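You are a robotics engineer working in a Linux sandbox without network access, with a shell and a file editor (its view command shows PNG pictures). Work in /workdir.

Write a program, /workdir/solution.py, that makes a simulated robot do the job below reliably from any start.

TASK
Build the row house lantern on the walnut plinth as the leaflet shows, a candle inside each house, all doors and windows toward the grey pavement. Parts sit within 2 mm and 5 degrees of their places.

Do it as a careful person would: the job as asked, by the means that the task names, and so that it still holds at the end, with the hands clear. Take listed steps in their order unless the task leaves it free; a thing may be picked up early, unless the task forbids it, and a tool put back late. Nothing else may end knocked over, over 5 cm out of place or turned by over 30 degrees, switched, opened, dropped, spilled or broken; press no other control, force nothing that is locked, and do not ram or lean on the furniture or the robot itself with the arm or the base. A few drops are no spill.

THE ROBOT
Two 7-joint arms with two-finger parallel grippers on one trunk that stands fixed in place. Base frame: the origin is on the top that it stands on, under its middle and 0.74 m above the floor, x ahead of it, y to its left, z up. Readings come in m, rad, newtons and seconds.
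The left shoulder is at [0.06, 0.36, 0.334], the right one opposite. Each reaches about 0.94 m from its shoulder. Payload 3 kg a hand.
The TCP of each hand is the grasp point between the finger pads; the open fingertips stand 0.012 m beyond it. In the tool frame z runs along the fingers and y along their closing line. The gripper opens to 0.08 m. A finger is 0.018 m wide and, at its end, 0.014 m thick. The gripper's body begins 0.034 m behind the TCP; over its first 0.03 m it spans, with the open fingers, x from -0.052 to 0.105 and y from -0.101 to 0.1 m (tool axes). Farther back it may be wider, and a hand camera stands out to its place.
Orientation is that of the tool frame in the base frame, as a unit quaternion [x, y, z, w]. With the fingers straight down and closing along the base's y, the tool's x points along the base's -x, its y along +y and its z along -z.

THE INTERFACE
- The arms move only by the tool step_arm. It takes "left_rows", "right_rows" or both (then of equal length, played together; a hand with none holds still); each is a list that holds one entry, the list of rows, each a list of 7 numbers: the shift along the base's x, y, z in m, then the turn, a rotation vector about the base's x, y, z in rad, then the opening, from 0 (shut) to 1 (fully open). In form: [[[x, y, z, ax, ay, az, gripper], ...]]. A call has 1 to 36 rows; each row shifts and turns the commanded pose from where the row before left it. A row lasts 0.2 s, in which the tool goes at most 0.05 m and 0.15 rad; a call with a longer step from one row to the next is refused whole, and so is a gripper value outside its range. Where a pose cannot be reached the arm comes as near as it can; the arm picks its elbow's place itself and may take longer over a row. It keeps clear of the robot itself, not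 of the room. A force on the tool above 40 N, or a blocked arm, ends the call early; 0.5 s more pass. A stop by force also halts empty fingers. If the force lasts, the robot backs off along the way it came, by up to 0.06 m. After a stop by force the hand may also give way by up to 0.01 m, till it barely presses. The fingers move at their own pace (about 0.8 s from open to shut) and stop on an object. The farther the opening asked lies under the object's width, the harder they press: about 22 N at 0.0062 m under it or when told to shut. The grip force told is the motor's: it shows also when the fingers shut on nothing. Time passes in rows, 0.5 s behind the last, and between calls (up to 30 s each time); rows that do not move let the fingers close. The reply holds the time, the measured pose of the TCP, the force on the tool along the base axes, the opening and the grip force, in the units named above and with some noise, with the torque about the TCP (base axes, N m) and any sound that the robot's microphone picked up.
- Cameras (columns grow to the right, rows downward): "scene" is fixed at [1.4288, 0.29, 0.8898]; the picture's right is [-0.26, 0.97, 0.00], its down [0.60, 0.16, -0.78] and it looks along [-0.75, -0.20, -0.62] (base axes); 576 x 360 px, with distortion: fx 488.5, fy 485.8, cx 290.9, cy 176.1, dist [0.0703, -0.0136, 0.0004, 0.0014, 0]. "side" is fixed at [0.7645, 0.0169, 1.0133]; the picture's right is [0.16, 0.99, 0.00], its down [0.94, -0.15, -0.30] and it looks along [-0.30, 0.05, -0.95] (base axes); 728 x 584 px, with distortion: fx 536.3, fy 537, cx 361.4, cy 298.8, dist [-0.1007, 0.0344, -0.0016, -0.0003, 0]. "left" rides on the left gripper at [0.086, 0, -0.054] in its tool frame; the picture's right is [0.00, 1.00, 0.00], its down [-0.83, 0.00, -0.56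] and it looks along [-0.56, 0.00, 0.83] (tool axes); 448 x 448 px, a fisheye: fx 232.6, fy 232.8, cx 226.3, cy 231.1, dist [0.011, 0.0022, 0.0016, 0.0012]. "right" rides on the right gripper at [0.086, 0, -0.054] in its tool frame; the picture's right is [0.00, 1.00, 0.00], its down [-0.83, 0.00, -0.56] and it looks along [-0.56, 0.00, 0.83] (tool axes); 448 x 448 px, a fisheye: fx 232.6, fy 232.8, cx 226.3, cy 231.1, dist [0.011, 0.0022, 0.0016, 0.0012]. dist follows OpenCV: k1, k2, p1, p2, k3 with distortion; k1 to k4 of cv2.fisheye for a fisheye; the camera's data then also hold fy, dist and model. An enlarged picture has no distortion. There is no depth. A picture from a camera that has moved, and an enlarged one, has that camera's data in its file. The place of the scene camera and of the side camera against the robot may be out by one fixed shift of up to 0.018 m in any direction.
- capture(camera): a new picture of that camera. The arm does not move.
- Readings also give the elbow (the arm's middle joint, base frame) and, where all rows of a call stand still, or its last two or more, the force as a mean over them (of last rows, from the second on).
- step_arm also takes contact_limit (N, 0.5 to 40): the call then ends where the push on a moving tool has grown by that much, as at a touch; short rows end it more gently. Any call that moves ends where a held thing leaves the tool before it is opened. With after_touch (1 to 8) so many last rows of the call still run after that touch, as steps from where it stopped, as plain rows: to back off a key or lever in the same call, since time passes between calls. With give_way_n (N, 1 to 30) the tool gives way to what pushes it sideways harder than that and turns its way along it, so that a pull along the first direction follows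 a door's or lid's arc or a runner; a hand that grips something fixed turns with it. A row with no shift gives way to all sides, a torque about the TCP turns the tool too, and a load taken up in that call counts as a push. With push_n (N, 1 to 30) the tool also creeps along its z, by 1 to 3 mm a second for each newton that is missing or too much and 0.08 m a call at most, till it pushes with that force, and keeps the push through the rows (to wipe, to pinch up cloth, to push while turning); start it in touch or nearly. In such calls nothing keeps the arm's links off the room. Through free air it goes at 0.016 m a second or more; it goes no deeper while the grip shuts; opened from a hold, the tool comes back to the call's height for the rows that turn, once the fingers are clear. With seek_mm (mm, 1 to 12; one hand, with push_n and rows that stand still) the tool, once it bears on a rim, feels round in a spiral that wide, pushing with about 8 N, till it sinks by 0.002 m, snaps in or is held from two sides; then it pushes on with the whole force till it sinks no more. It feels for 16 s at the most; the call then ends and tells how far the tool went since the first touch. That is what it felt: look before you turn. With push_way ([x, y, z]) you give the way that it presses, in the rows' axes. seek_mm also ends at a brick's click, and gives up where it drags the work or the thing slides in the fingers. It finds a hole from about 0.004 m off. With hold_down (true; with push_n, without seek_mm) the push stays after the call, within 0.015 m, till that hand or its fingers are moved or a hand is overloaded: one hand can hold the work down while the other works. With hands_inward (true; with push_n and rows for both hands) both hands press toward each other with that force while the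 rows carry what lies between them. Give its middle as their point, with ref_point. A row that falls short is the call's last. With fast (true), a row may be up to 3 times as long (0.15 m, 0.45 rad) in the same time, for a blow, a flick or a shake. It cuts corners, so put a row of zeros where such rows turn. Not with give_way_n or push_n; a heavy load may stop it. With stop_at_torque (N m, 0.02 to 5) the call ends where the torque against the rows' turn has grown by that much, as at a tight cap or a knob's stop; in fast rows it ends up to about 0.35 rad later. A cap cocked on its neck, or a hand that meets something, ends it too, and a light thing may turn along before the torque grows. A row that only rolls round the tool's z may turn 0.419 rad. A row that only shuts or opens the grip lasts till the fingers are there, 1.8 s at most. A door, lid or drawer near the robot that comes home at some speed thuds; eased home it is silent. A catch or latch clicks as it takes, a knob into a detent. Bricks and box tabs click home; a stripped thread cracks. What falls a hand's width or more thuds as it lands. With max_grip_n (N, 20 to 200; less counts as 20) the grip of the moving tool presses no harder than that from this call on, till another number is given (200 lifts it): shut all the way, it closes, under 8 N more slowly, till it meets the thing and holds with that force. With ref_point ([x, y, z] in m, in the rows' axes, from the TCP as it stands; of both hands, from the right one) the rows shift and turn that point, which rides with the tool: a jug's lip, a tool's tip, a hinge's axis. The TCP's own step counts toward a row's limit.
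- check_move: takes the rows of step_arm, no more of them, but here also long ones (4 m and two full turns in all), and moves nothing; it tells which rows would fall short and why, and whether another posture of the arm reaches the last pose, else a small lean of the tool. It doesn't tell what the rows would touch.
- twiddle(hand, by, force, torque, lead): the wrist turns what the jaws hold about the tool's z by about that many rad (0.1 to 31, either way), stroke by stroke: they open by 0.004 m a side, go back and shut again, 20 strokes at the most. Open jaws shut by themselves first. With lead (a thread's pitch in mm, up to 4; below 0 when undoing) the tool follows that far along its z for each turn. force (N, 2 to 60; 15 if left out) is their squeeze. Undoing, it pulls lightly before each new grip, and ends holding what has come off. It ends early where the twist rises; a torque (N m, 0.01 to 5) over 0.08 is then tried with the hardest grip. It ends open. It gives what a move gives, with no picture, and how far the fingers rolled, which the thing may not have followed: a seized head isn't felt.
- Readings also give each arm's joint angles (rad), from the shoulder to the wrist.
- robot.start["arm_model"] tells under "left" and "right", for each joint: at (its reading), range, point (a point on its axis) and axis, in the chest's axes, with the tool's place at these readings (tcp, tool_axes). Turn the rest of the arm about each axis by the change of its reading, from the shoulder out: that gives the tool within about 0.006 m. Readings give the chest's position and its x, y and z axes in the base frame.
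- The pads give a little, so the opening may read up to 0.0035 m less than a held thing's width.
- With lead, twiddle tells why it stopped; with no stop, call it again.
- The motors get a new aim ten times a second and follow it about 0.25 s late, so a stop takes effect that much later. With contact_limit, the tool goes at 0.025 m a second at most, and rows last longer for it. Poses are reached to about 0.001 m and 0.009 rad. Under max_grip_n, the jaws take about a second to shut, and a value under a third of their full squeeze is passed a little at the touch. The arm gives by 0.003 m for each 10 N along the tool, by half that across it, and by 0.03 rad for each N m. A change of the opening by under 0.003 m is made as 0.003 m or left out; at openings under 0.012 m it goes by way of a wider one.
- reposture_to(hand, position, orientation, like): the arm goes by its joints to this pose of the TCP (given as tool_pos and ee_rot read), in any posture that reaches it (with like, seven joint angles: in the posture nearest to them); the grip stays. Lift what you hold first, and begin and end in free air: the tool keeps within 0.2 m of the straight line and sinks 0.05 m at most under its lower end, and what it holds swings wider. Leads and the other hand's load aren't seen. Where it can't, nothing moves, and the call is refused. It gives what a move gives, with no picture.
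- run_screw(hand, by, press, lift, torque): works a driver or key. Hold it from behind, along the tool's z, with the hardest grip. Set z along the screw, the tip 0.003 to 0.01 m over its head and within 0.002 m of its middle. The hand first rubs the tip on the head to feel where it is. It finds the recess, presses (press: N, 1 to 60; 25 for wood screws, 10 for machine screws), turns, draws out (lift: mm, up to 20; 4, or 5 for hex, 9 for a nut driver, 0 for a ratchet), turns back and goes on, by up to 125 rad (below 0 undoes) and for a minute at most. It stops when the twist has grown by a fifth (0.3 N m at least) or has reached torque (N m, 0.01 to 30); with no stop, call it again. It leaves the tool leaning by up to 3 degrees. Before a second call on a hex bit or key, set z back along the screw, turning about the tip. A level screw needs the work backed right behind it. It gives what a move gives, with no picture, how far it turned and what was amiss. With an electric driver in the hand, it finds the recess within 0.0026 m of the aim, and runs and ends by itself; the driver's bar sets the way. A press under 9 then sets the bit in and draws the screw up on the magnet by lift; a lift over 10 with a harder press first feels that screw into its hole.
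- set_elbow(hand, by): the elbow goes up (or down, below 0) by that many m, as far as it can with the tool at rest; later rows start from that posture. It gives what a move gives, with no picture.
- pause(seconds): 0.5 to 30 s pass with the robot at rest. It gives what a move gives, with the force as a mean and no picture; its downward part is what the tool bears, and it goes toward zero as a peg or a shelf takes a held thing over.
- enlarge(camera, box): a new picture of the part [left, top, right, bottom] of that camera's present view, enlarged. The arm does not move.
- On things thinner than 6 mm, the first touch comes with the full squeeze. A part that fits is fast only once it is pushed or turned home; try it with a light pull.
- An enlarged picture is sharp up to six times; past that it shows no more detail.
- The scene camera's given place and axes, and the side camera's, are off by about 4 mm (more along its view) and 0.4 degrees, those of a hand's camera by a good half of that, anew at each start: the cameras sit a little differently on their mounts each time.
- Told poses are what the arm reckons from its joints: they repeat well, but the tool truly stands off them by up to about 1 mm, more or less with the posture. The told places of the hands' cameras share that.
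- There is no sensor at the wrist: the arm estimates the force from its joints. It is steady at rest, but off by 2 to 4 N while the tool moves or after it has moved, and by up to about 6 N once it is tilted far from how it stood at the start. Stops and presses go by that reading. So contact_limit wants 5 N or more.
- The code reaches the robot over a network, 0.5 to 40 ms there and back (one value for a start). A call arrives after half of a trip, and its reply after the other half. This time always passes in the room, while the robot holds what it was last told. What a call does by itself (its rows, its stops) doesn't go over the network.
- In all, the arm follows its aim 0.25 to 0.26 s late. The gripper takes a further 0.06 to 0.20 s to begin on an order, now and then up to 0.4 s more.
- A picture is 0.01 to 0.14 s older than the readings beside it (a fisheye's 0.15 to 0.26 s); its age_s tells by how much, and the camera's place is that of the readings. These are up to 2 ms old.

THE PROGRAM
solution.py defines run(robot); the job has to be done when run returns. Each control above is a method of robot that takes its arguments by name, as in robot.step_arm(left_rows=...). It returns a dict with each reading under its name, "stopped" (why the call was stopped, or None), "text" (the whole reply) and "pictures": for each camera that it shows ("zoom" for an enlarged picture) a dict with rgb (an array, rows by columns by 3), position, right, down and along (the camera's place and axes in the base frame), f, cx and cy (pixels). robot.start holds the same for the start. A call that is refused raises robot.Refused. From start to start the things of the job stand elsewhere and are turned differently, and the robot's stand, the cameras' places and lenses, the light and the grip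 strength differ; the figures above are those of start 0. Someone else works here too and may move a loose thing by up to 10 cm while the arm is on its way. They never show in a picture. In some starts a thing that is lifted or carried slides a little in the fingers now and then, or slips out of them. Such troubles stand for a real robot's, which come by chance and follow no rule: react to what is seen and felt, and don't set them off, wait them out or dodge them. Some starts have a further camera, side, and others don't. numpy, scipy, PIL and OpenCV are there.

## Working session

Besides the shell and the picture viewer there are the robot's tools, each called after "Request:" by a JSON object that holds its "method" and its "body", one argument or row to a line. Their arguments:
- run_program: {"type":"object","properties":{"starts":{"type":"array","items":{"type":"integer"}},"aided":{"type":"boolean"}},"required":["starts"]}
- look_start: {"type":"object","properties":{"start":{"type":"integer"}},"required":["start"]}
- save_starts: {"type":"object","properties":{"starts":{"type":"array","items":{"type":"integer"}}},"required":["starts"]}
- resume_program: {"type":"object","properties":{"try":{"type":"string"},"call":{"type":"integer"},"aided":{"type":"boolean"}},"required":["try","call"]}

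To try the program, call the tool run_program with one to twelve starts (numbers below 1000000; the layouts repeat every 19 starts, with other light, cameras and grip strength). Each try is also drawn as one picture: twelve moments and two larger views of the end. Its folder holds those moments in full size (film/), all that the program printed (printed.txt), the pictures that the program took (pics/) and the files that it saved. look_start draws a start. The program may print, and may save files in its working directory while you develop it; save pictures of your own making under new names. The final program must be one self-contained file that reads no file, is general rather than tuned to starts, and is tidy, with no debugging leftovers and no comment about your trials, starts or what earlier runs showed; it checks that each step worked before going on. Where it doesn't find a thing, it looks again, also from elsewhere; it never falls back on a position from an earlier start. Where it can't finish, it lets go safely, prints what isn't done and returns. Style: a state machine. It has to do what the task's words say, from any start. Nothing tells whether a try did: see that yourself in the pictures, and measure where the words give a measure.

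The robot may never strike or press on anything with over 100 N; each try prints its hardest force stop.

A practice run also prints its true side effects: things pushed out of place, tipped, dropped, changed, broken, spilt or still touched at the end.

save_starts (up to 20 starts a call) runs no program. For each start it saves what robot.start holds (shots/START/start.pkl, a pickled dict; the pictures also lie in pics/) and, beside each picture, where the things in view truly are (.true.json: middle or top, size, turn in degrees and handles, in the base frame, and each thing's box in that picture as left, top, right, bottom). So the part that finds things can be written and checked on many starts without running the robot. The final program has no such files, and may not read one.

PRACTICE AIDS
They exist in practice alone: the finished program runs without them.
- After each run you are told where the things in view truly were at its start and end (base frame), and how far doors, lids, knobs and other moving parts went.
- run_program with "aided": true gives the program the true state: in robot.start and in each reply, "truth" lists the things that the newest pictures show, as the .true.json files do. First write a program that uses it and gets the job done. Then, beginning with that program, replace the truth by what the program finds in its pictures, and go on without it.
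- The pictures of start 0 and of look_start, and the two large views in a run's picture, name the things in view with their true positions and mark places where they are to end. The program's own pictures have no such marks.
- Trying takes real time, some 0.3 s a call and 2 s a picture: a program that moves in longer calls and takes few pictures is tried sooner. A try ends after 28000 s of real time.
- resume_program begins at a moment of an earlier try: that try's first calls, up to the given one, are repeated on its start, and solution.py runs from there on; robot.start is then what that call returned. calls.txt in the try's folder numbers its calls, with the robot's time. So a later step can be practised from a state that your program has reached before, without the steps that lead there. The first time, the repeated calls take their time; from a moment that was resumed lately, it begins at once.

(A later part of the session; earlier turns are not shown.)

```bash
cd /workdir/dev; cat src/p6_find.py src/p7_plan.py
```

```text
# ---------------------------------------------------------------- finding things

CERTAIN, SURE, LIKELY, FAINT = 0.65, 0.5, 0.4, 0.3


def look_alikes(kind):
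    storeys = [GROUND.get(kind.paint), UPPER.get(kind.paint)]
    return storeys if kind in storeys else [kind]


def best_views(pictures, point, radius, covers, count=2):
    """The pictures that show most of a ball round a point."""
    ball = point + square(0.7 * radius, 2)
    shares = np.array([picture.shows(ball, covers).mean() for picture in pictures])
    return [pictures[i] for i in np.argsort(-shares, kind='stable')[:count] if shares[i] > max(0.2, shares.max() / 2)]


class Scene:
    """All that is known to stand on the table."""

    def __init__(self, fixtures):
        self.fixtures, self.things = fixtures, []

    def all(self, *kinds):
        return [thing for thing in self.things if thing.kind in kinds]

    def others(self, *things):
        return self.fixtures + [thing for thing in self.things if thing not in things]

    def floor(self, points):
        """The height of what a part would stand on at these points."""
        heights = np.zeros(points.shape[:-1])
        for thing in self.all(TRAY, PLINTH):
            inside = (np.abs(carry(inverse(thing.frame), points))[..., :2] < thing.shape.half[:2]).all(-1)
            heights[inside] = (TRAY_FLOOR if thing.kind is TRAY else SLAB) * MM
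        return heights

    def resting(self, kind, rotation, spot):
        """A thing of a kind that lies in this turn with its middle over a spot."""
        height = self.floor(spot) * bool(kind.pads) - (kind.shape.vertices @ rotation[2]).min()
        return Thing(kind.shape, pose([*(spot - rotation @ kind.shape.centre)[:2], height], rotation), kind)

    def spots(self, kind, pictures, covers, middle, reach):
        """The free spots near a middle where the pictures show a blob of a kind's paint, the likeliest first."""
        step = max(4 * MM, kind.shape.radius / 12)
        count = int(reach / step)
        grid = square(count * step, count) + (*middle[:2], 4 * MM + kind.shape.half[2] * (0.5 if kind is LEAFLET else 1.2))
        votes, views = np.zeros((2, len(grid)), np.float32)
        for picture in pictures:
            shown = picture.shows(grid, covers)
            if shown.any():
                votes[shown] += sample(picture.painted(kind.paint), picture.project(grid[shown])[0])
                views[shown] += 1
        share = (votes / np.maximum(views, 1)).reshape(2 * count + 1, -1)
        near, far = (cv2.GaussianBlur(share, (0, 0), k * kind.shape.half[:2].max() / step) for k in (0.55, 1.4))
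        heat = near - 0.9 * far
        peaks = np.flatnonzero((heat == cv2.dilate(heat, np.ones((5, 5)))) & (heat > 0.04))
        solids = [thing for thing in covers if thing.kind not in (TRAY, PLINTH)]
        return [spot for spot in grid[peaks[np.argsort(-heat.flat[peaks])]] if clearance(solids, spot[None]) > 6 * MM]

    def seek(self, kind, rest, spot, pictures, covers):
        """The best fit near a spot for a kind of thing in one of its rests, turned any way."""
        size, upright = kind.shape.radius, rest is kind.rests[0]
        steps = 1 if kind.spun and abs(rest[2, 2]) > 0.9 else 40 if size > 0.1 else 36 if upright else 24
        angles = np.arange(steps) * 2 * np.pi / steps
        reach = max(0.6 * size, 16 * MM)
        shifts = square(reach, 7)
        shifts[:, 2] = (self.floor(spot + shifts) - self.floor(spot)) * bool(kind.pads)
        frames = [self.resting(kind, turn(angle * Z) @ rest, spot).frame for angle in angles]
        guesses = matches(Thing(kind.shape, frames[0], kind), frames, shifts, pictures, covers, reach / 11)
        fits = [self.readings([kind], [0], guess, pictures, covers, reach / 4)[0]
                for guess in itertools.islice(guesses, 4 if upright else 1)]
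        return max(fits, key=lambda fit: fit.evidence)

    def readings(self, kinds, angles, thing, pictures, covers, reach=5 * MM):
        """The fits of a thing when read as each kind and turned by each angle, the best first."""
        fits = []
        for kind, angle in itertools.product(kinds, angles):
            rival = self.resting(kind, thing.frame[:3, :3] @ turn(angle * Z), thing.centre)
            firmness = STANDING if kind is LEAFLET or lean(rival.frame) < 2 * DEG else TUMBLED
            fits.append(Fit.of(settle(rival, pictures, covers, reach, firmness), pictures, covers))
        return sorted(fits, key=lambda fit: -fit.evidence)

    def examine(self, kind, rests, spot, pictures, covers):
        """The best fit near a spot among a kind's rests, its look-alikes and its four sides."""
        fit = max((self.seek(kind, rest, spot, pictures, covers) for rest in rests), key=lambda fit: fit.evidence)
        if kind.spun or kind is LEAFLET or fit.edges < 0.6 * LIKELY:
            return fit
        angles = np.arange(2 if kind is TRAY else 4) * np.pi / 2
        best, second, *_ = self.readings(look_alikes(kind), angles, fit.thing, pictures, covers)
        best.lead = best.evidence - second.evidence
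        return best

    def search(self, kind, rests, pictures, middle, reach, wanted, bar=LIKELY):
        """Adds up to so many things that look like a kind and are not yet known."""
        spots, doubtful = self.spots(kind, pictures, self.others(), middle, reach)[:wanted + 7], []
        wanted += len(self.things)
        for spot in spots:
            views = best_views(pictures, spot, kind.shape.radius, self.others(), 2 if kind.pads else 3)
            if views and len(self.things) < wanted:
                fit = self.examine(kind, rests, spot, views, self.others())
                self.admit(fit) if fit.edges > SURE else doubtful.append(fit)
        for fit in sorted(doubtful, key=lambda fit: -fit.edges):
            if len(self.things) < wanted and fit.edges > bar:
                self.admit(fit)

    def recheck(self, things, pictures, bar=LIKELY):
        """Forgets those of the things that pictures no longer show in their places."""
        for thing in things:
            covers = self.others(thing)
            views = best_views(pictures, thing.centre, thing.shape.radius, covers)
            if views and Fit.of(settle(thing, views, covers, 3 * MM), views, covers).edges < bar:
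                self.things.remove(thing)

    def admit(self, fit):
        """Takes a fit for a thing if it is well seen and stands clear of the known ones."""
        thing = fit.thing
        if fit.seen > 3 * thing.shape.radius and fit.paint > (0.3 if thing.kind.pads else 0.1):
            solids = [other for other in self.things if other.kind is not TRAY or not thing.kind.pads]
            if clearance(solids, carry(thing.frame, thing.shape.hull[::3])) > -3.5 * MM:
                self.things.append(thing)

    def free_spots(self, part, near, count=4):
        """Level spots between the trays and the plinth where a part has most room, close to a point."""
        corners = np.concatenate([carry(thing.frame, thing.shape.vertices) for thing in self.all(TRAY, PLINTH)])
        outline = cv2.convexHull(np.float32(corners[:, :2]))
        grid = square(0.4, 20) + near * (1, 1, 0)
        grid = grid[[cv2.pointPolygonTest(outline, point[:2].tolist(), True) > 30 * MM for point in grid]]
        heights = self.floor(grid[:, None] + square(part.shape.radius + 10 * MM, 2))
        grid = grid[(np.ptp(heights, axis=1) == 0) & (heights[:, 0] < SLAB * MM)]
        room = np.min([thing.distance(grid + 15 * MM * Z, 0.12) for thing in self.others(part) if thing.kind is not TRAY], 0)
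        spots = []
        for i in np.argsort(0.2 * length(grid - near) - room):
            if room[i] > part.shape.radius + 15 * MM and all(length(grid[i] - spot) > 0.09 for spot in spots):
                spots.append(grid[i])
        return spots[:count]
# ---------------------------------------------------------------- planning grips

MAX_LEAN = 62 * DEG
MARGINS, AMPLE = ((6 * MM, 0.0), (3.5 * MM, 1.0), (2 * MM, 2.5)), 3 * MM


@dataclass(eq=False)
class Grip:
    """How the fingers hold a part: the tool's pose in the part's frame."""
    kind: Kind
    frame: np.ndarray
    width: float
    cost: float = 0.0

    @property
    def load(self):
        return Thing(self.kind.shape, inverse(self.frame), self.kind)


def grips(kind):
    for rank, (axis, shift, height) in enumerate(kind.pads):
        centre = np.array([shift, 0, height] if axis else [0, shift, height]) * MM
        for azimuth in (0,) if kind.spun else (0, 180) if axis else (90, -90):
            for tilt in range(-180, 180, 10):
                rotation = hand_turn(azimuth * DEG, tilt * DEG)
                yield Grip(kind, pose(centre - PAD_CENTRE * rotation[:, 2], rotation), kind.widths[axis], 0.6 * rank)


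def spins(kind, frame):
    """The poses in which a part is just as it is in this one."""
    if not kind.spun:
        return [frame]
    first = np.arctan2(frame[2, 1], frame[2, 0]) if lean(frame) > 10 * DEG else -heading(frame)
    return [frame @ pose(rotation=turn((first + angle * DEG) * Z)) for angle in range(0, 360, 12)]


def hovers(tool):
    """Poses above one of the tool from which the camera sees past a held part to where it goes."""
    tilt = np.arcsin(tool[2, 0])
    back = np.clip(60 * MM * np.tan(min(37 * DEG + tilt, 80 * DEG)), 0, 80 * MM) * level(hand_azimuth(tool))
    return [shifted(tool, rise * MM * Z - share * back) for rise in (60, 80, 110, 150) for share in (1, 0.5, 1.5, 0)]


@dataclass(eq=False)
class Stance:
    """The hand on a part at one end of a transfer."""
    planner: 'Planner'
    grip: Grip
    frame: np.ndarray
    cost: float

    @property
    def tool(self):
        return self.frame @ self.grip.frame

    @cached_property
    def opening(self):
        """The widest gap for which the fingers have room, with the cost of its tightness; or None."""
        for margin, cost in MARGINS:
            gap = self.grip.width + 2 * margin
            points = carry(self.tool, hand_points(gap))
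            room = clearance(self.planner.things, points, reach=AMPLE)
            if room > 0.45 * margin and clearance([self.grip.load.at(self.frame)], points, reach=AMPLE) > 0.45 * margin:
                return gap, cost + 1.5 * (AMPLE - room) / MM
        return None

    @property
    def gap(self):
        return self.opening[0]

    @cached_property
    def way(self):
        return self.planner.way_to(self.tool, self.gap)

    @cached_property
    def is_allowed(self):
        return self.planner.allows(self.way)

    def amend(self, planner, frame, leeway):
        """Takes a newly measured pose but keeps the gap; tells whether the hand still gets there."""
        self.frame = frame
        self.way = planner.way_to(self.tool, self.gap, leeway=leeway)
        return self.way is not None and planner.allows(self.way)


def cheapest(options):
    """Those of the options (tuples of stances) that the hand has room for and the arm a way to, by cost."""
    queue = [(sum(stance.cost for stance in option), i, False) for i, option in enumerate(options)]
    heapq.heapify(queue)
    while queue:
        cost, i, measured = heapq.heappop(queue)
        if not measured and all(stance.opening for stance in options[i]):
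            heapq.heappush(queue, (cost + sum(stance.opening[1] for stance in options[i]), i, True))
        elif measured and all(stance.way for stance in options[i]):
            yield options[i]


class Planner:
    """Finds grips and ways for one arm among things.

    Given a posture, it supposes the arm to be in it.  With some whim, it tries other grips than the best.
    """

    def __init__(self, arm, things, posture=None, whim=0):
        self.arm, self.things, self.supposed, self.whim = arm, things + [TABLE], posture is not None, whim
        self.joints = arm.easy_posture(*posture) if self.supposed else arm.joints
        self.tool = arm.chain(self.joints)[0] if self.supposed else arm.tool

    def way_to(self, tool, gap, **limits):
        return self.arm.route(self.joints, self.tool, tool, self.things, gap, self.arm.load, **limits)

    def leads_on(self, way, tool, stance, load):
        """Whether a stance can be taken from a pose of the tool at the end of a way."""
        return self.arm.route(way.posture, tool, stance.tool, self.things, stance.gap, load) is not None

    def allows(self, way):
        return self.supposed or self.arm.can_drive(way.poses)

    def visit(self, tools, ceiling, then):
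        """A way to the first of these poses that has room round it and leads on to a given stance, or None."""
        arm = self.arm
        points = bulk_points(arm.gap, arm.load)
        for tool in tools:
            if arm.reaches(tool) and sweeps_clear(self.things, [tool], points, LINK_ROOM):
                way = self.way_to(tool, arm.gap, ceiling=ceiling)
                if way and (then is None or self.leads_on(way, tool, then, arm.load)) and self.allows(way):
                    return way
        return None

    def stances(self, grip, frames):
        for frame in frames:
            tool = frame @ grip.frame
            tilt, roll = np.pi - lean(tool), abs(tool[2, 1])
            if tilt < MAX_LEAN and roll < 0.5 and self.arm.reaches(tool):
                twist = abs(wrapped(hand_azimuth(tool) - self.arm.bearing(tool[:3, 3])))
                yield Stance(self, grip, frame, grip.cost / 2 + tilt / (20 * DEG) + 10 * roll + 0.2 * twist)

    def transfer(self, part, goals, useful):
        """The best stances for taking up a part and putting it at a useful one of the goals, or None."""
        starts, options, dice = spins(part.kind, part.frame), [], np.random.default_rng(self.whim)
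        for grip in grips(part.kind):
            grip.cost += min(self.whim, 3) * dice.random()
            picks = list(self.stances(grip, starts))
            options += itertools.product(picks, self.stances(grip, goals) if picks else ())
        for pick, put in itertools.islice((pair for pair in cheapest(options) if useful(pair[1].frame)), 60):
            if self.leads_on(pick.way, pick.tool, put, pick.grip.load) and pick.is_allowed and put.is_allowed:
                return pick, put
        return None

    def delivery(self, grip, goals, useful):
        """The best stance for putting the held part at a useful one of the goals, and a way to above it; or None."""
        options = [(put,) for put in self.stances(grip, goals)]
        for put in itertools.islice((put for put, in cheapest(options) if useful(put.frame)), 60):
            way = self.visit(hovers(put.tool), LOOSE, put)
            if way and put.is_allowed:
                return put, way
        return None


def anywhere(frame):
    return True


# ---------------------------------------------------------------- the leaflet's steps

@dataclass(eq=False)
class Step:
    """One part's place in the plinth's frame, its panel on the leaflet and the step just under it."""
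    panel: int
    kind: Kind
    place: np.ndarray
    under: 'Step' = None

    def __str__(self):
        return f'the {self.kind.name} of panel {self.panel}'

    @property
    def support(self):
        """The step that this one mates with; None for the plinth."""
        return self.under if self.under and self.under.kind is not CANDLE else None

    def rests_on(self, other):
        return self.under is not None and (self.under is other or self.under.rests_on(other))


def leaflet_steps():
    steps, tops = [], {}

    def add(panel, kind, house, x=0, y=0, z=0):
        place = pose(np.array([(house - 1) * PITCH + x, ROW + y, SLAB + z]) * MM)
        tops[house] = Step(panel, kind, place, tops.get(house))
        steps.append(tops[house])

    eaves = GROUND_HEIGHT + UPPER_HEIGHT
    for house in range(3):
        add(2, CANDLE, house, z=DISC)
    for panel, kinds, height in ((3, GROUND, 0), (4, UPPER, GROUND_HEIGHT)):
        for house, paint in enumerate(COLOURS):
            add(panel, kinds[paint], house, z=height)
    add(5, UPPER['teal'], 1, z=eaves)
    add(6, GABLE, 0, z=eaves)
    add(6, MANSARD, 2, z=eaves)
    add(6, FLAT, 1, z=eaves + UPPER_HEIGHT)
    add(7, CHIMNEY, 2, *MANSARD_PEG + eaves * Z)
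    add(7, CHIMNEY, 1, *FLAT_PEG + (eaves + UPPER_HEIGHT) * Z)
    return steps + [Step(8, TREE, pose(np.array(where) * MM)) for where in TREE_PEGS]
```

```bash
cd /workdir/dev; sed -n 1,300p src/p8_job.py
```

```text
# ---------------------------------------------------------------- the job

WORK_MIDDLE, WORK_REACH = np.array([0.42, 0.05, 0]), 0.5
PARKED = {'left': 45 * DEG, 'right': -110 * DEG}
# Each survey's stations: their distance and bearings from the left arm, the hand's twist and the view's slope.
SURVEYS = ((0.48, (2, -24, -50, -76), 0, 22), (0.52, (12, -16, -44, -70), -60, 12), (0.5, (-6, -32, -58, -80), 50, 30))
TILES = [(right, down) for right in (-0.25, 0.25) for down in (-0.37, 0.14)]
# Views of the plinth that calibrate a camera: azimuth from the arm's bearing, slope, distance.
CALIBRATION = ((-5, 40, 0.3), (-50, 25, 0.45), (-95, 30, 0.2), (175, 30, 0.3), (85, 10, 0.22))
SEARCH_ORDER = (GROUND['teal'], GROUND['yellow'], GROUND['red'], FLAT, GABLE, MANSARD, TREE, CANDLE, CHIMNEY)
MOST_SETBACKS, MOST_SURVEYS = 10, 24
# How far off a part is left: if more is to be built on it, if nothing is, if it has been built on, and at the most.
BEARING, TOPMOST, COVERED, TOLERANCE = 1.1 * MM, 1.5 * MM, 1.8 * MM, 2 * MM
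RISE_LIMIT, TURN_LIMIT = 2.2 * MM, 3 * DEG
# How much of the joints' play is used to keep a house plumb.
LIP_PLAY, PEG_PLAY, TURN_PLAY = 0.6 * MM, 0.2 * MM, 0.8 * DEG


class State(Enum):
    SURVEY = auto()
    CALIBRATE = auto()
    TAKE_STOCK = auto()
    CHOOSE = auto()
    INSPECT = auto()
    PLAN = auto()
    APPROACH = auto()
    GRASP = auto()
    TRANSPORT = auto()
    SEAT = auto()
    RELEASE = auto()
    VERIFY = auto()
    MEASURE = auto()
    PUT_BACK = auto()
    RECOVER = auto()
    FINISH = auto()
    DONE = auto()


@dataclass
class Errand:
    """A part, the poses that it may be put in, and a test of them.  A final one takes it to its place."""
    part: Thing
    goals: list
    useful: callable = anywhere
    final: bool = False


def mismatch(thing, frame):
    """By how much a thing's middle is beside and above where a pose would put it, and turned from that."""
    shift, rotation = thing.centre - thing.at(frame).centre, frame[:3, :3].T @ thing.frame[:3, :3]
    return length(shift[:2]), shift[2], lean(rotation) if thing.kind.spun else length(turn_between(np.eye(3), rotation))


class Builder:
    """The state machine.  Each state has a method of its name, which returns the next state."""

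    def __init__(self, robot):
        self.robot = robot
        self.arms = [Arm(robot, 'left'), Arm(robot, 'right')]
        self.cameras = {arm: Camera(arm) for arm in self.arms}
        self.scene = Scene([MAST] + [arm.pedestal for arm in self.arms])
        self.steps, self.setbacks = leaflet_steps(), Counter()
        self.placed, self.verified, self.measured = {}, set(), True
        self.surveys, self.fruitless, self.wides, self.tiles = 0, 0, [], []
        self.plinth, self.seatings = Thing(PLINTH.shape, np.eye(4), PLINTH), 0
        self.arm = self.step = self.part = self.errand = self.stance = None

    def run(self):
        state = State.SURVEY
        while state is not State.DONE:
            try:
                state = getattr(self, state.name.lower())()
            except (Halted, self.robot.Refused) as trouble:
                state = self.setback(trouble, State.RECOVER)
                if self.setbacks[self.step] > 2 * MOST_SETBACKS:
                    state = State.FINISH

    # -- helpers

    @property
    def camera(self):
        return self.cameras[self.arm]

    def setback(self, reason, state):
        self.setbacks[self.step] += 1
        print(f'Setback with {self.step or "the survey"}: {reason}')
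        return state

    def use(self, arm):
        """Parks the other arm, so that this one has the table to itself."""
        if arm is not self.arm:
            other, = set(self.arms) - {arm}
            other.stand(PARKED[other.name])
            if self.arm:
                arm.stand(0)
            self.arm = arm

    def solve(self, task, point, without=None):
        """A planner's answer to a task; the arm takes another posture if only that gives one."""
        things, whim = self.scene.others(without), self.setbacks[self.step]
        answer = task(Planner(self.arm, things, None, whim))
        for posture in self.arm.postures(point):
            if not answer and task(Planner(self.arm, things, posture, whim)):
                self.arm.stand(*posture)
                answer = task(Planner(self.arm, things, None, whim))
        return answer

    def go_to(self, tools, ceiling=LOOSE, then=None):
        """Brings the hand to rest at the first of these poses that it can reach, and from there a given stance."""
        way = tools and self.solve(lambda planner: planner.visit(tools, ceiling, then), tools[0][:3, 3])
        if way:
            self.arm.drive(way.poses)
            self.arm.settle()
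        return bool(way)

    def look_at(self, thing, azimuths, slopes=(35, 22), margin=25 * MM):
        """A close picture of a thing from the first of the azimuths that gives a free view, or None."""
        camera, covers = self.camera, self.scene.others(thing)
        top = carry(thing.frame, thing.shape.hull[::5])
        top = top[top[:, 2] > thing.centre[2]]

        def is_free(tool):
            eye = (tool @ camera.mount)[:3, 3]
            return np.any([cover.hides(eye, top) for cover in covers], axis=0).mean() < 0.35

        tools = (camera.viewpoint(thing.centre, azimuth, slope * DEG, distance)
                 for azimuth in azimuths for distance in (0.24, 0.33, 0.44) for slope in slopes)
        if self.go_to(list(filter(is_free, tools))):
            return camera.picture_of(thing.centre, thing.shape.radius + margin)
        return None

    def refit(self, thing, picture, reach, firmness=CLOSE_UP):
        covers = self.scene.others(thing)
        return Fit.of(settle(thing, [picture], covers, reach, firmness), [picture], covers)

    def above(self, step):
        """The steps whose parts stand over that of a step, from below."""
        return [other for other in self.steps if other in self.placed and other.rests_on(step)]

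    def build(self, without=None):
        """The plinth and the parts that show on it as one thing, and those parts."""
        parts = [self.plinth] + [part for step, part in self.placed.items()
                                 if part is not without and not (step.kind is CANDLE and self.above(step))]
        lofts = [(carry(inverse(self.plinth.frame) @ part.frame, rings), paints)
                 for part in parts for rings, paints in part.shape.lofts]
        shape = Shape(lofts, 3 * MM)
        return Thing(shape, self.plinth.frame, Kind('build', shape, PLINTH.paint)), parts

    def move_build(self, frame):
        """Puts the plinth level at a pose, and with it all that is built on it."""
        change = levelled(frame) @ inverse(self.plinth.frame)
        for thing in self.placed.values():
            thing.frame = change @ thing.frame
        self.plinth.frame = levelled(frame)

    def follow_build(self, picture, without=None):
        """Measures the build in a picture; tells whether it is there."""
        whole, parts = self.build(without)
        covers = self.scene.others(*parts)
        fit = Fit.of(settle(whole, [picture], covers, 4 * MM, CLOSE_UP), [picture], covers)
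        if fit.edges > LIKELY:
            self.move_build(fit.thing.frame)
        return fit.edges > LIKELY

    def gauge(self, pictures):
        """The plinth and each part that shows on it, with how it stands in pictures from several sides."""
        whole, parts = self.build()
        return dict(zip(parts, adjust(self.camera, whole, parts, pictures, self.scene.others(*parts))))

    def is_amiss(self, step, found, limit):
        """Whether a step's part is found too far off its place."""
        shift, rise, angle = mismatch(found, self.plinth.frame @ step.place)
        return shift > limit or rise > RISE_LIMIT or angle > TURN_LIMIT

    def redo(self, step, found):
        """Takes a step up again whose part is found off its place."""
        shift, _, angle = mismatch(found, self.plinth.frame @ step.place)
        self.step, self.part = step, self.placed[step]
        self.part.frame = found.frame
        self.verified.discard(step)
        return self.setback(f'it is {shift / MM:.1f} mm and {angle / DEG:.1f} degrees off', State.PLAN)

    def forget(self, part):
        """Takes a part off the table's map and off the build."""
        self.scene.things.remove(part)
        self.placed = {step: thing for step, thing in self.placed.items() if thing is not part}
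        self.verified &= set(self.placed)

    def lose(self, part, reason):
        self.forget(part)
        return self.setback(reason, State.SURVEY)

    def holds(self):
        return self.arm.load is not None and self.arm.gap > self.stance.grip.width / 2

    def stagings(self, part, rests):
        """Poses for putting a part down on free spots."""
        return [self.scene.resting(part.kind, turn(angle * DEG * Z) @ rest, spot).frame
                for spot in self.scene.free_spots(part, self.plinth.centre)
                for rest in rests for angle in range(0, 360, 45)]

    def leads_to(self, goals):
        """A test of whether the step's part, once put at a pose, could be taken on to one of the goals."""
        part, known = self.part, {}

        def test(frame):
            lie = tuple(np.append(part.at(frame).centre, frame[:3, 2]).round(3))
            if lie not in known:
                known[lie] = any(Planner(arm, self.scene.others(part), posture).transfer(part.at(frame), goals, anywhere)
                                 for arm in self.arms for posture in arm.postures(frame[:3, 3])[:2])
            return known[lie]
        return test

    def errands(self):
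        """What may be done to get the step's part to its place, the most direct first."""
        if self.above(self.step):
            top = self.placed[self.above(self.step)[-1]]
            yield Errand(top, self.stagings(top, top.kind.rests[:1]))
            return
        part, rests = self.part, self.part.kind.rests
        goals, tumbled = spins(part.kind, self.plinth.frame @ self.step.place), lean(part.frame) > 30 * DEG
        if part.kind.spun or not tumbled:
            yield Errand(part, goals, final=True)
        upright = self.stagings(part, rests[:1])
        yield Errand(part, upright, self.leads_to(goals))
        if tumbled:
            yield Errand(part, self.stagings(part, [rest for rest in rests[1:] if rest[2, 2] > -0.8]), self.leads_to(upright))
        loose = [thing for thing in self.scene.things if thing.kind.pads and thing not in [part, *self.placed.values()]]
        for thing in sorted(loose, key=lambda thing: length(thing.centre - part.centre)):
            if length(thing.centre - part.centre) < 0.11:
                yield Errand(thing, self.stagings(thing, [thing.frame[:3, :3]]))

    # -- the states

    def survey(self):
        """Looks over the table from above and finds the plinth, the leaflet and the trays."""
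        if self.surveys == MOST_SURVEYS:
            return State.FINISH
        self.use(self.arms[0])
        camera, scene = self.camera, self.scene
        radius, bearings, twist, slope = SURVEYS[self.surveys % len(SURVEYS)]
        self.surveys, self.wides, self.tiles = self.surveys + 1, [], []
        for bearing in bearings:
            target = self.arm.base + radius * level(bearing * DEG)
            if self.go_to([camera.viewpoint(target, (bearing + twist + more) * DEG, slope * DEG, 0.5)
                           for more in (0, -30, 30, -60, 60, 90, -90, 120)], UNSEEN):
                self.wides.append(camera.enlarge((0, 0), 0.64))
                self.tiles += [camera.enlarge(direction, 0.293) for direction in TILES]
        if not self.wides:
            raise Halted('no station can be reached')
        if camera.gains is None:
            camera.balance(self.wides, square(0.3, 30) + WORK_MIDDLE)
        scene.recheck(scene.all(PLINTH), self.wides, SURE)
        if not scene.all(PLINTH):
            self.find_plinth()
        scene.recheck(scene.all(LEAFLET, TRAY), self.wides, FAINT)
        for kind, count in ((LEAFLET, 1), (TRAY, 2)):
            if len(scene.all(kind)) < count:
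                scene.search(kind, kind.rests, self.wides, WORK_MIDDLE, WORK_REACH, count - len(scene.all(kind)))
        if not (scene.all(PLINTH) and scene.all(LEAFLET)):
            return State.SURVEY
        return State.TAKE_STOCK if camera.calibrated else State.CALIBRATE

    def find_plinth(self):
        """Searches for the plinth; what is built on it goes with it."""
        kind, scene = self.build()[0].kind, Scene(self.scene.fixtures + self.scene.all(LEAFLET))
        scene.search(kind, kind.rests, self.wides, WORK_MIDDLE, WORK_REACH, 1, FAINT)
        for found in scene.things:
            self.move_build(found.frame)
            self.scene.things.append(self.plinth)

    def calibrate(self):
        """Looks at the plinth from all sides to learn how the camera sits on the hand."""
        camera, plinth, covers = self.camera, self.plinth, self.scene.others(self.plinth)
        bearing, pictures = self.arm.bearing(plinth.centre), []
        for azimuth, slope, distance in CALIBRATION:
            if self.go_to([camera.viewpoint(plinth.centre, bearing + (azimuth + more) * DEG, slope * DEG, distance + back)
                           for back in (0, 0.08, 0.16) for more in (0, 25, -25)]):
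                pictures.append(camera.enlarge((0, -0.04), 0.474))
        if camera.gains is None and pictures:
            camera.balance(pictures, square(0.2, 30) + plinth.frame[:3, 3])
        hull = carry(plinth.frame, plinth.shape.hull[::20])
        far = [picture for picture in self.wides + self.tiles
               if picture.camera is camera and picture.shows(hull, covers).mean() > 0.6]
        found = self.gauge(pictures + far)[plinth]
        if len(pictures) < 3 or min(Fit.of(found, [picture], covers, 1 * MM).edges for picture in pictures) < LIKELY:
            camera.error = np.eye(4)
            return self.setback('the views of the plinth do not agree', State.SURVEY)
        camera.calibrated = True
        self.move_build(found.frame)
        return State.TAKE_STOCK if self.arm is self.arms[0] else State.PLAN

    def take_stock(self):
        """Finds the loose parts in the survey's pictures; looks again from elsewhere if one is missing."""
        scene = self.scene
        for thing in scene.all(TRAY, LEAFLET):
            views = best_views(self.wides, thing.centre, thing.shape.radius, scene.others(thing), 3)
            thing.frame = settle(thing, views, scene.others(thing), 5 * MM).frame
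        scene.recheck([thing for thing in scene.things if thing.kind.pads and thing not in self.placed.values()], self.tiles)
        for rests, kind in itertools.product((slice(0, 1), slice(1, None)), SEARCH_ORDER):
```

```bash
cd /workdir/dev; sed -n 300,600p src/p8_job.py
```

```text
        for rests, kind in itertools.product((slice(0, 1), slice(1, None)), SEARCH_ORDER):
            missing = sum(step.kind in look_alikes(kind) for step in self.steps) - len(scene.all(*look_alikes(kind)))
            if missing > 0:
                scene.search(kind, kind.rests[rests], self.tiles, WORK_MIDDLE, WORK_REACH, missing)
        self.wides, self.tiles = [], []
        complete = len(scene.things) >= len(self.steps) + 4
        self.fruitless = 0 if complete else self.fruitless + 1
        if 0 < self.fruitless < len(SURVEYS):
            return State.SURVEY
        return State.MEASURE if self.placed else State.CHOOSE

    def choose(self):
        """Picks the leaflet's next step and a part for it."""
        due = [step for step in self.steps if step not in self.verified and self.setbacks[step] < MOST_SETBACKS
               and (step.under is None or step.under in self.verified)]
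        step = min(due, key=lambda step: (step.panel, self.setbacks[step] // 3), default=None)
        self.use(self.arms[0])
        if not self.measured and (step is None or step.panel > self.step.panel):
            return State.MEASURE
        if step is None:
            return State.FINISH
        self.step = step
        if step in self.placed:
            return State.VERIFY
        goal = carry(self.plinth.frame, step.place[:3, 3])
        parts = [thing for thing in self.scene.all(*look_alikes(step.kind)) if thing not in self.placed.values()]
        parts = [thing for thing in parts if thing.kind is step.kind] or parts
        if not parts:
            return self.setback('no such part is to be seen', State.SURVEY)
        parts.sort(key=lambda thing: length(thing.centre - goal))
        self.part = parts[self.setbacks[step] // 2 % len(parts)]
        return State.INSPECT

    def inspect(self):
        """Makes sure from near by what the part is, how it lies and where its front is."""
        part = self.part
        for _ in range(3):
            front = self.arm.bearing(part.centre) if part.kind.spun else np.arctan2(*-part.frame[1::-1, 1])
            picture = self.look_at(part, front + np.array([0, 30, -30, 180, 150, 210, 55, -55, 90, -90]) * DEG)
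            if picture is None:
                return State.PLAN
            covers, rests = self.scene.others(part), part.kind.rests
            fit = self.scene.examine(part.kind, rests[:1], part.centre, [picture], covers)
            if fit.edges < CERTAIN or lean(part.frame) > 10 * DEG:
                fit = self.scene.examine(part.kind, rests, part.centre, [picture], covers)
            if fit.edges < LIKELY or fit.paint < 0.3:
                return self.lose(part, 'the part has gone')
            shift, _, angle = mismatch(part, fit.thing.frame)
            part.shape, part.frame, part.kind = fit.thing.shape, fit.thing.frame, fit.thing.kind
            if shift < 10 * MM and angle < 20 * DEG:
                break
        return State.PLAN if part.kind is self.step.kind else self.setback('it is another part', State.CHOOSE)

    def plan(self):
        """Finds an errand for the part, and an arm and a grip for that errand."""
        for self.errand in self.errands():
            part, goals, useful = self.errand.part, self.errand.goals, self.errand.useful
            stances = self.solve(lambda planner: planner.transfer(part, goals, useful), part.centre, part)
            if stances:
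                self.stance = stances[0]
                return State.APPROACH
            other, = set(self.arms) - {self.arm}
            if any(Planner(other, self.scene.others(part), posture).transfer(part, goals, useful)
                   for posture in other.postures(part.centre)) and self.setbacks[self.step] < MOST_SETBACKS:
                self.use(other)
                return self.setback('it takes the other arm', State.PLAN if self.camera.calibrated else State.CALIBRATE)
        if self.step not in self.placed:
            self.forget(self.part)
        return self.setback('there is no way to grip it', State.SURVEY)

    def approach(self):
        """Stands off from the part, ready to grip, and measures it a last time."""
        part, tool = self.errand.part, self.stance.tool
        self.arm.order = self.stance.gap
        if not self.go_to([shifted(tool, away * MM * way) for away in (80, 110, 150) for way in (-tool[:3, 2], Z)],
                          then=self.stance):
            return self.setback('there is no room above the part', State.CHOOSE)
        picture = self.camera.picture_of(part.centre, part.shape.radius + 15 * MM)
        fit = self.refit(part, picture, 6 * MM, CLOSE_UP if lean(part.frame) < 1 * DEG else TUMBLED)
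        if fit.edges < LIKELY:
            return self.lose(part, 'the part has gone')
        part.frame = fit.thing.frame
        return State.GRASP

    def grasp(self):
        """Feels down round the part, shuts the fingers and checks what they hold."""
        arm, part, pick = self.arm, self.errand.part, self.stance
        frame = min(spins(part.kind, part.frame), key=lambda frame: np.abs(frame - pick.frame).sum())
        if not pick.amend(Planner(arm, self.scene.others(part)), frame, 2.3 * MM):
            return self.setback('the grip no longer fits', State.CHOOSE)
        arm.drive(pick.way.lead)
        if arm.feel_down(pick.tool, 3 * MM) > 2.5 * MM:
            arm.lift(60 * MM)
            return self.setback('the hand met something', State.CHOOSE)
        arm.grip(0)
        if not -6 * MM < arm.gap - pick.grip.width < 2.5 * MM:
            arm.grip(max(pick.gap, arm.gap + 6 * MM))
            arm.lift(60 * MM)
            return self.setback('the fingers do not hold it', State.CHOOSE)
        arm.load, part.frame, self.seatings = pick.grip.load, frame, 0
        self.forget(part)
        return State.TRANSPORT

    def transport(self):
        """Carries the part to just above where it goes."""
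        errand, grip = self.errand, self.stance.grip
        delivery = self.solve(lambda planner: planner.delivery(grip, errand.goals, errand.useful), self.plinth.centre)
        if not delivery:
            return self.setback('there is no way to carry it', State.PUT_BACK)
        self.stance, way = delivery
        self.arm.drive(way.poses)
        self.arm.settle()
        return State.SEAT

    def seat(self):
        """Measures the held part and its support from one spot, then feels it down into place."""
        arm, camera, put, aim = self.arm, self.camera, self.stance, self.stance.frame
        held = arm.load.at(arm.tool @ arm.load.frame)
        fit = settle_held(held, camera.picture_of(held.centre, held.shape.radius + 12 * MM))
        if not self.holds():
            raise Halted('the part has left the fingers')
        if fit.edges > LIKELY:
            arm.load = held.at(inverse(arm.tool) @ fit.thing.frame)
        elif self.errand.final:
            return self.setback('the part sits oddly in the fingers', State.PUT_BACK)
        put.grip = Grip(held.kind, inverse(arm.load.frame), put.grip.width)
        if self.errand.final:
            aim = self.aim(aim)
            if aim is None:
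                return self.setback('its support is not where it was', State.PUT_BACK)
        self.seatings += 1
        again = State.TRANSPORT if self.seatings < 3 else State.PUT_BACK
        if not put.amend(Planner(arm, self.scene.others()), aim, 1.2 * MM):
            return self.setback('there is no way down', again)
        arm.drive(put.way.lead)
        if not self.errand.final:
            arm.feel_down(shifted(put.tool, -15 * MM * Z), 25 * MM)
        elif arm.feel_down(shifted(put.tool, 0.3 * MM * Z), 11 * MM) > 3 * MM:
            return self.setback('it does not go down', again)
        return State.RELEASE

    def aim(self, planned):
        """Where to seat the part: on its support, and within the joint's play toward the plinth's grid; or None."""
        step, picture = self.step, self.camera.picture_of(planned[:3, 3], 70 * MM)
        if not self.follow_build(picture):
            return None
        support = self.placed[step.support] if step.support else self.plinth
        fit = self.refit(support, picture, 0)
        if fit.edges < LIKELY:
            return None
        joint = inverse(step.support.place) @ step.place if step.support else step.place
        drift = inverse(support.frame @ joint) @ self.plinth.frame @ step.place
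        play = PEG_PLAY if step.kind.spun else LIP_PLAY
        place = fit.thing.frame @ joint @ pose(np.clip(drift[:3, 3], -play, play) * (1, 1, 0),
                                               turn(np.clip(heading(drift), -TURN_PLAY, TURN_PLAY) * Z))
        return pose(place[:3, 3], planned[:3, :3]) if step.kind.spun else levelled(place)

    def release(self):
        """Opens the fingers at the moment when the part is on its mark."""
        arm, part = self.arm, self.errand.part
        if self.errand.final:
            arm.trim(self.stance.tool)
            self.placed[self.step], self.measured = part, False
        arm.grip(self.stance.gap)
        arm.load, part.frame = None, self.stance.frame
        self.scene.things.append(part)
        return State.VERIFY if self.errand.final else self.setback('a part is set aside', State.CHOOSE)

    def verify(self):
        """Makes sure from near by that the step's part sits in its place."""
        step, part = self.step, self.placed[self.step]
        picture = self.look_at(part, hand_azimuth(self.arm.tool) + np.array([0, 40, -40, 90, -90, 135, -135, 180]) * DEG)
        if picture is None:
            return self.setback('it cannot be seen', State.SURVEY)
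        if not self.follow_build(self.camera.picture_of((part.centre + self.plinth.centre) / 2, 0.13), part):
            return self.setback('the plinth is not where it was', State.SURVEY)
        due, covers = self.plinth.frame @ step.place, self.scene.others(part)
        fit = Fit.of(settle(part.at(due), [picture], covers, 4 * MM), [picture], covers)
        if fit.edges < CERTAIN:
            crooked = self.refit(part, picture, 15 * MM, TUMBLED)
            fit = crooked if crooked.edges > fit.edges + 0.15 else fit
        if fit.edges < LIKELY:
            self.verified.discard(step.under)
            return self.lose(part, 'it is not in its place')
        if self.is_amiss(step, fit.thing, 1.5 * TOLERANCE):
            return self.redo(step, fit.thing)
        self.verified.add(step)
        return State.CHOOSE

    def measure(self):
        """Measures each part against the plinth, from all sides so that the camera's faults cancel."""
        camera, middle, pictures = self.camera, carry(self.plinth.frame, 50 * MM * Z), []
        for azimuth in heading(self.plinth.frame) + np.array([-45, -135, 135, 45]) * DEG:
            if self.go_to([camera.viewpoint(middle, azimuth + more * DEG, slope * DEG, distance)
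                           for more in (0, 25, -25) for distance in (0.3, 0.36, 0.45) for slope in (50, 40, 28)]):
                pictures.append(camera.picture_of(middle, 0.145))
        error, found = camera.error, self.gauge(pictures)
        doubtful = [part for part in found if Fit.of(found[part], pictures, self.scene.others(part), 1 * MM).edges < LIKELY]
        camera.error = error
        if self.plinth in doubtful:
            return self.setback('the plinth is not where it was', State.SURVEY)
        self.move_build(found[self.plinth].frame)
        shown = {step: found[self.placed[step]] for step in self.steps if self.placed.get(step) in found}
        for step, thing in shown.items():
            height = (self.plinth.frame @ step.place)[2, 3]
            self.placed[step].frame = levelled(shifted(thing.frame, (height - thing.frame[2, 3]) * Z))
            if self.placed[step] in doubtful and not self.above(step):
                self.verified.discard(step)
        for step, thing in shown.items():
            bears = any(other.support is step for other in self.steps)
            limit = (COVERED if self.above(step) else BEARING if bears else TOPMOST) + 0.15 * MM * self.setbacks[step]
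            if self.setbacks[step] < MOST_SETBACKS and self.is_amiss(step, thing, min(limit, TOLERANCE)):
                return self.redo(step, thing)
        self.measured = True
        return State.CHOOSE

    def put_back(self):
        """Takes the held part back to where it came from or to a free spot, or else lowers it where it is."""
        arm, part = self.arm, self.errand.part
        if self.setbacks[self.step] < MOST_SETBACKS + 3:
            origin = [part.frame] if self.scene.floor(part.centre) < SLAB * MM else []
            self.errand = Errand(part, origin + self.stagings(part, [part.kind.rests[0], part.frame[:3, :3]]))
            return State.TRANSPORT
        self.let_go()
        return State.SURVEY

    def let_go(self):
        """Lowers what is held until it rests, and opens the fingers."""
        arm = self.arm
        held = arm.load.at(arm.tool @ arm.load.frame)
        arm.feel_down(shifted(arm.tool, -carry(held.frame, held.shape.hull)[:, 2].min() * Z), 5 * MM)
        arm.grip(arm.gap + 10 * MM)
        arm.load = None

    def recover(self):
        """Gets the hand clear after a move went wrong."""
        arm = self.arm
        if arm is None:
            return State.SURVEY
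        arm.settle()
        if self.holds():
            arm.lift(40 * MM)
            return State.PUT_BACK
        if arm.load and self.errand.final:
            part = arm.load.at(self.plinth.frame @ self.step.place)
            if length((arm.tool @ arm.load.frame - part.frame)[:2, 3]) < 15 * MM:
                self.scene.things.append(part)
                self.placed[self.step], self.measured = part, False
                arm.load = None
                arm.lift(60 * MM)
                return State.VERIFY
        arm.load = None
        arm.stand(*arm.postures(arm.tool[:3, 3])[0])
        return State.SURVEY

    def finish(self):
        """Leaves the hands empty and clear, and tells how far the job got."""
        try:
            if self.arm:
                if self.holds():
                    self.let_go()
                self.arm.stand(0)
        except (Halted, self.robot.Refused) as trouble:
            print(f'The arm could not be parked: {trouble}')
        undone = [str(step) for step in self.steps if step not in self.verified]
        print('Not done: ' + ', '.join(undone) if undone else 'The lantern is built.')
        return State.DONE


def run(robot):
    Builder(robot).run()
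```

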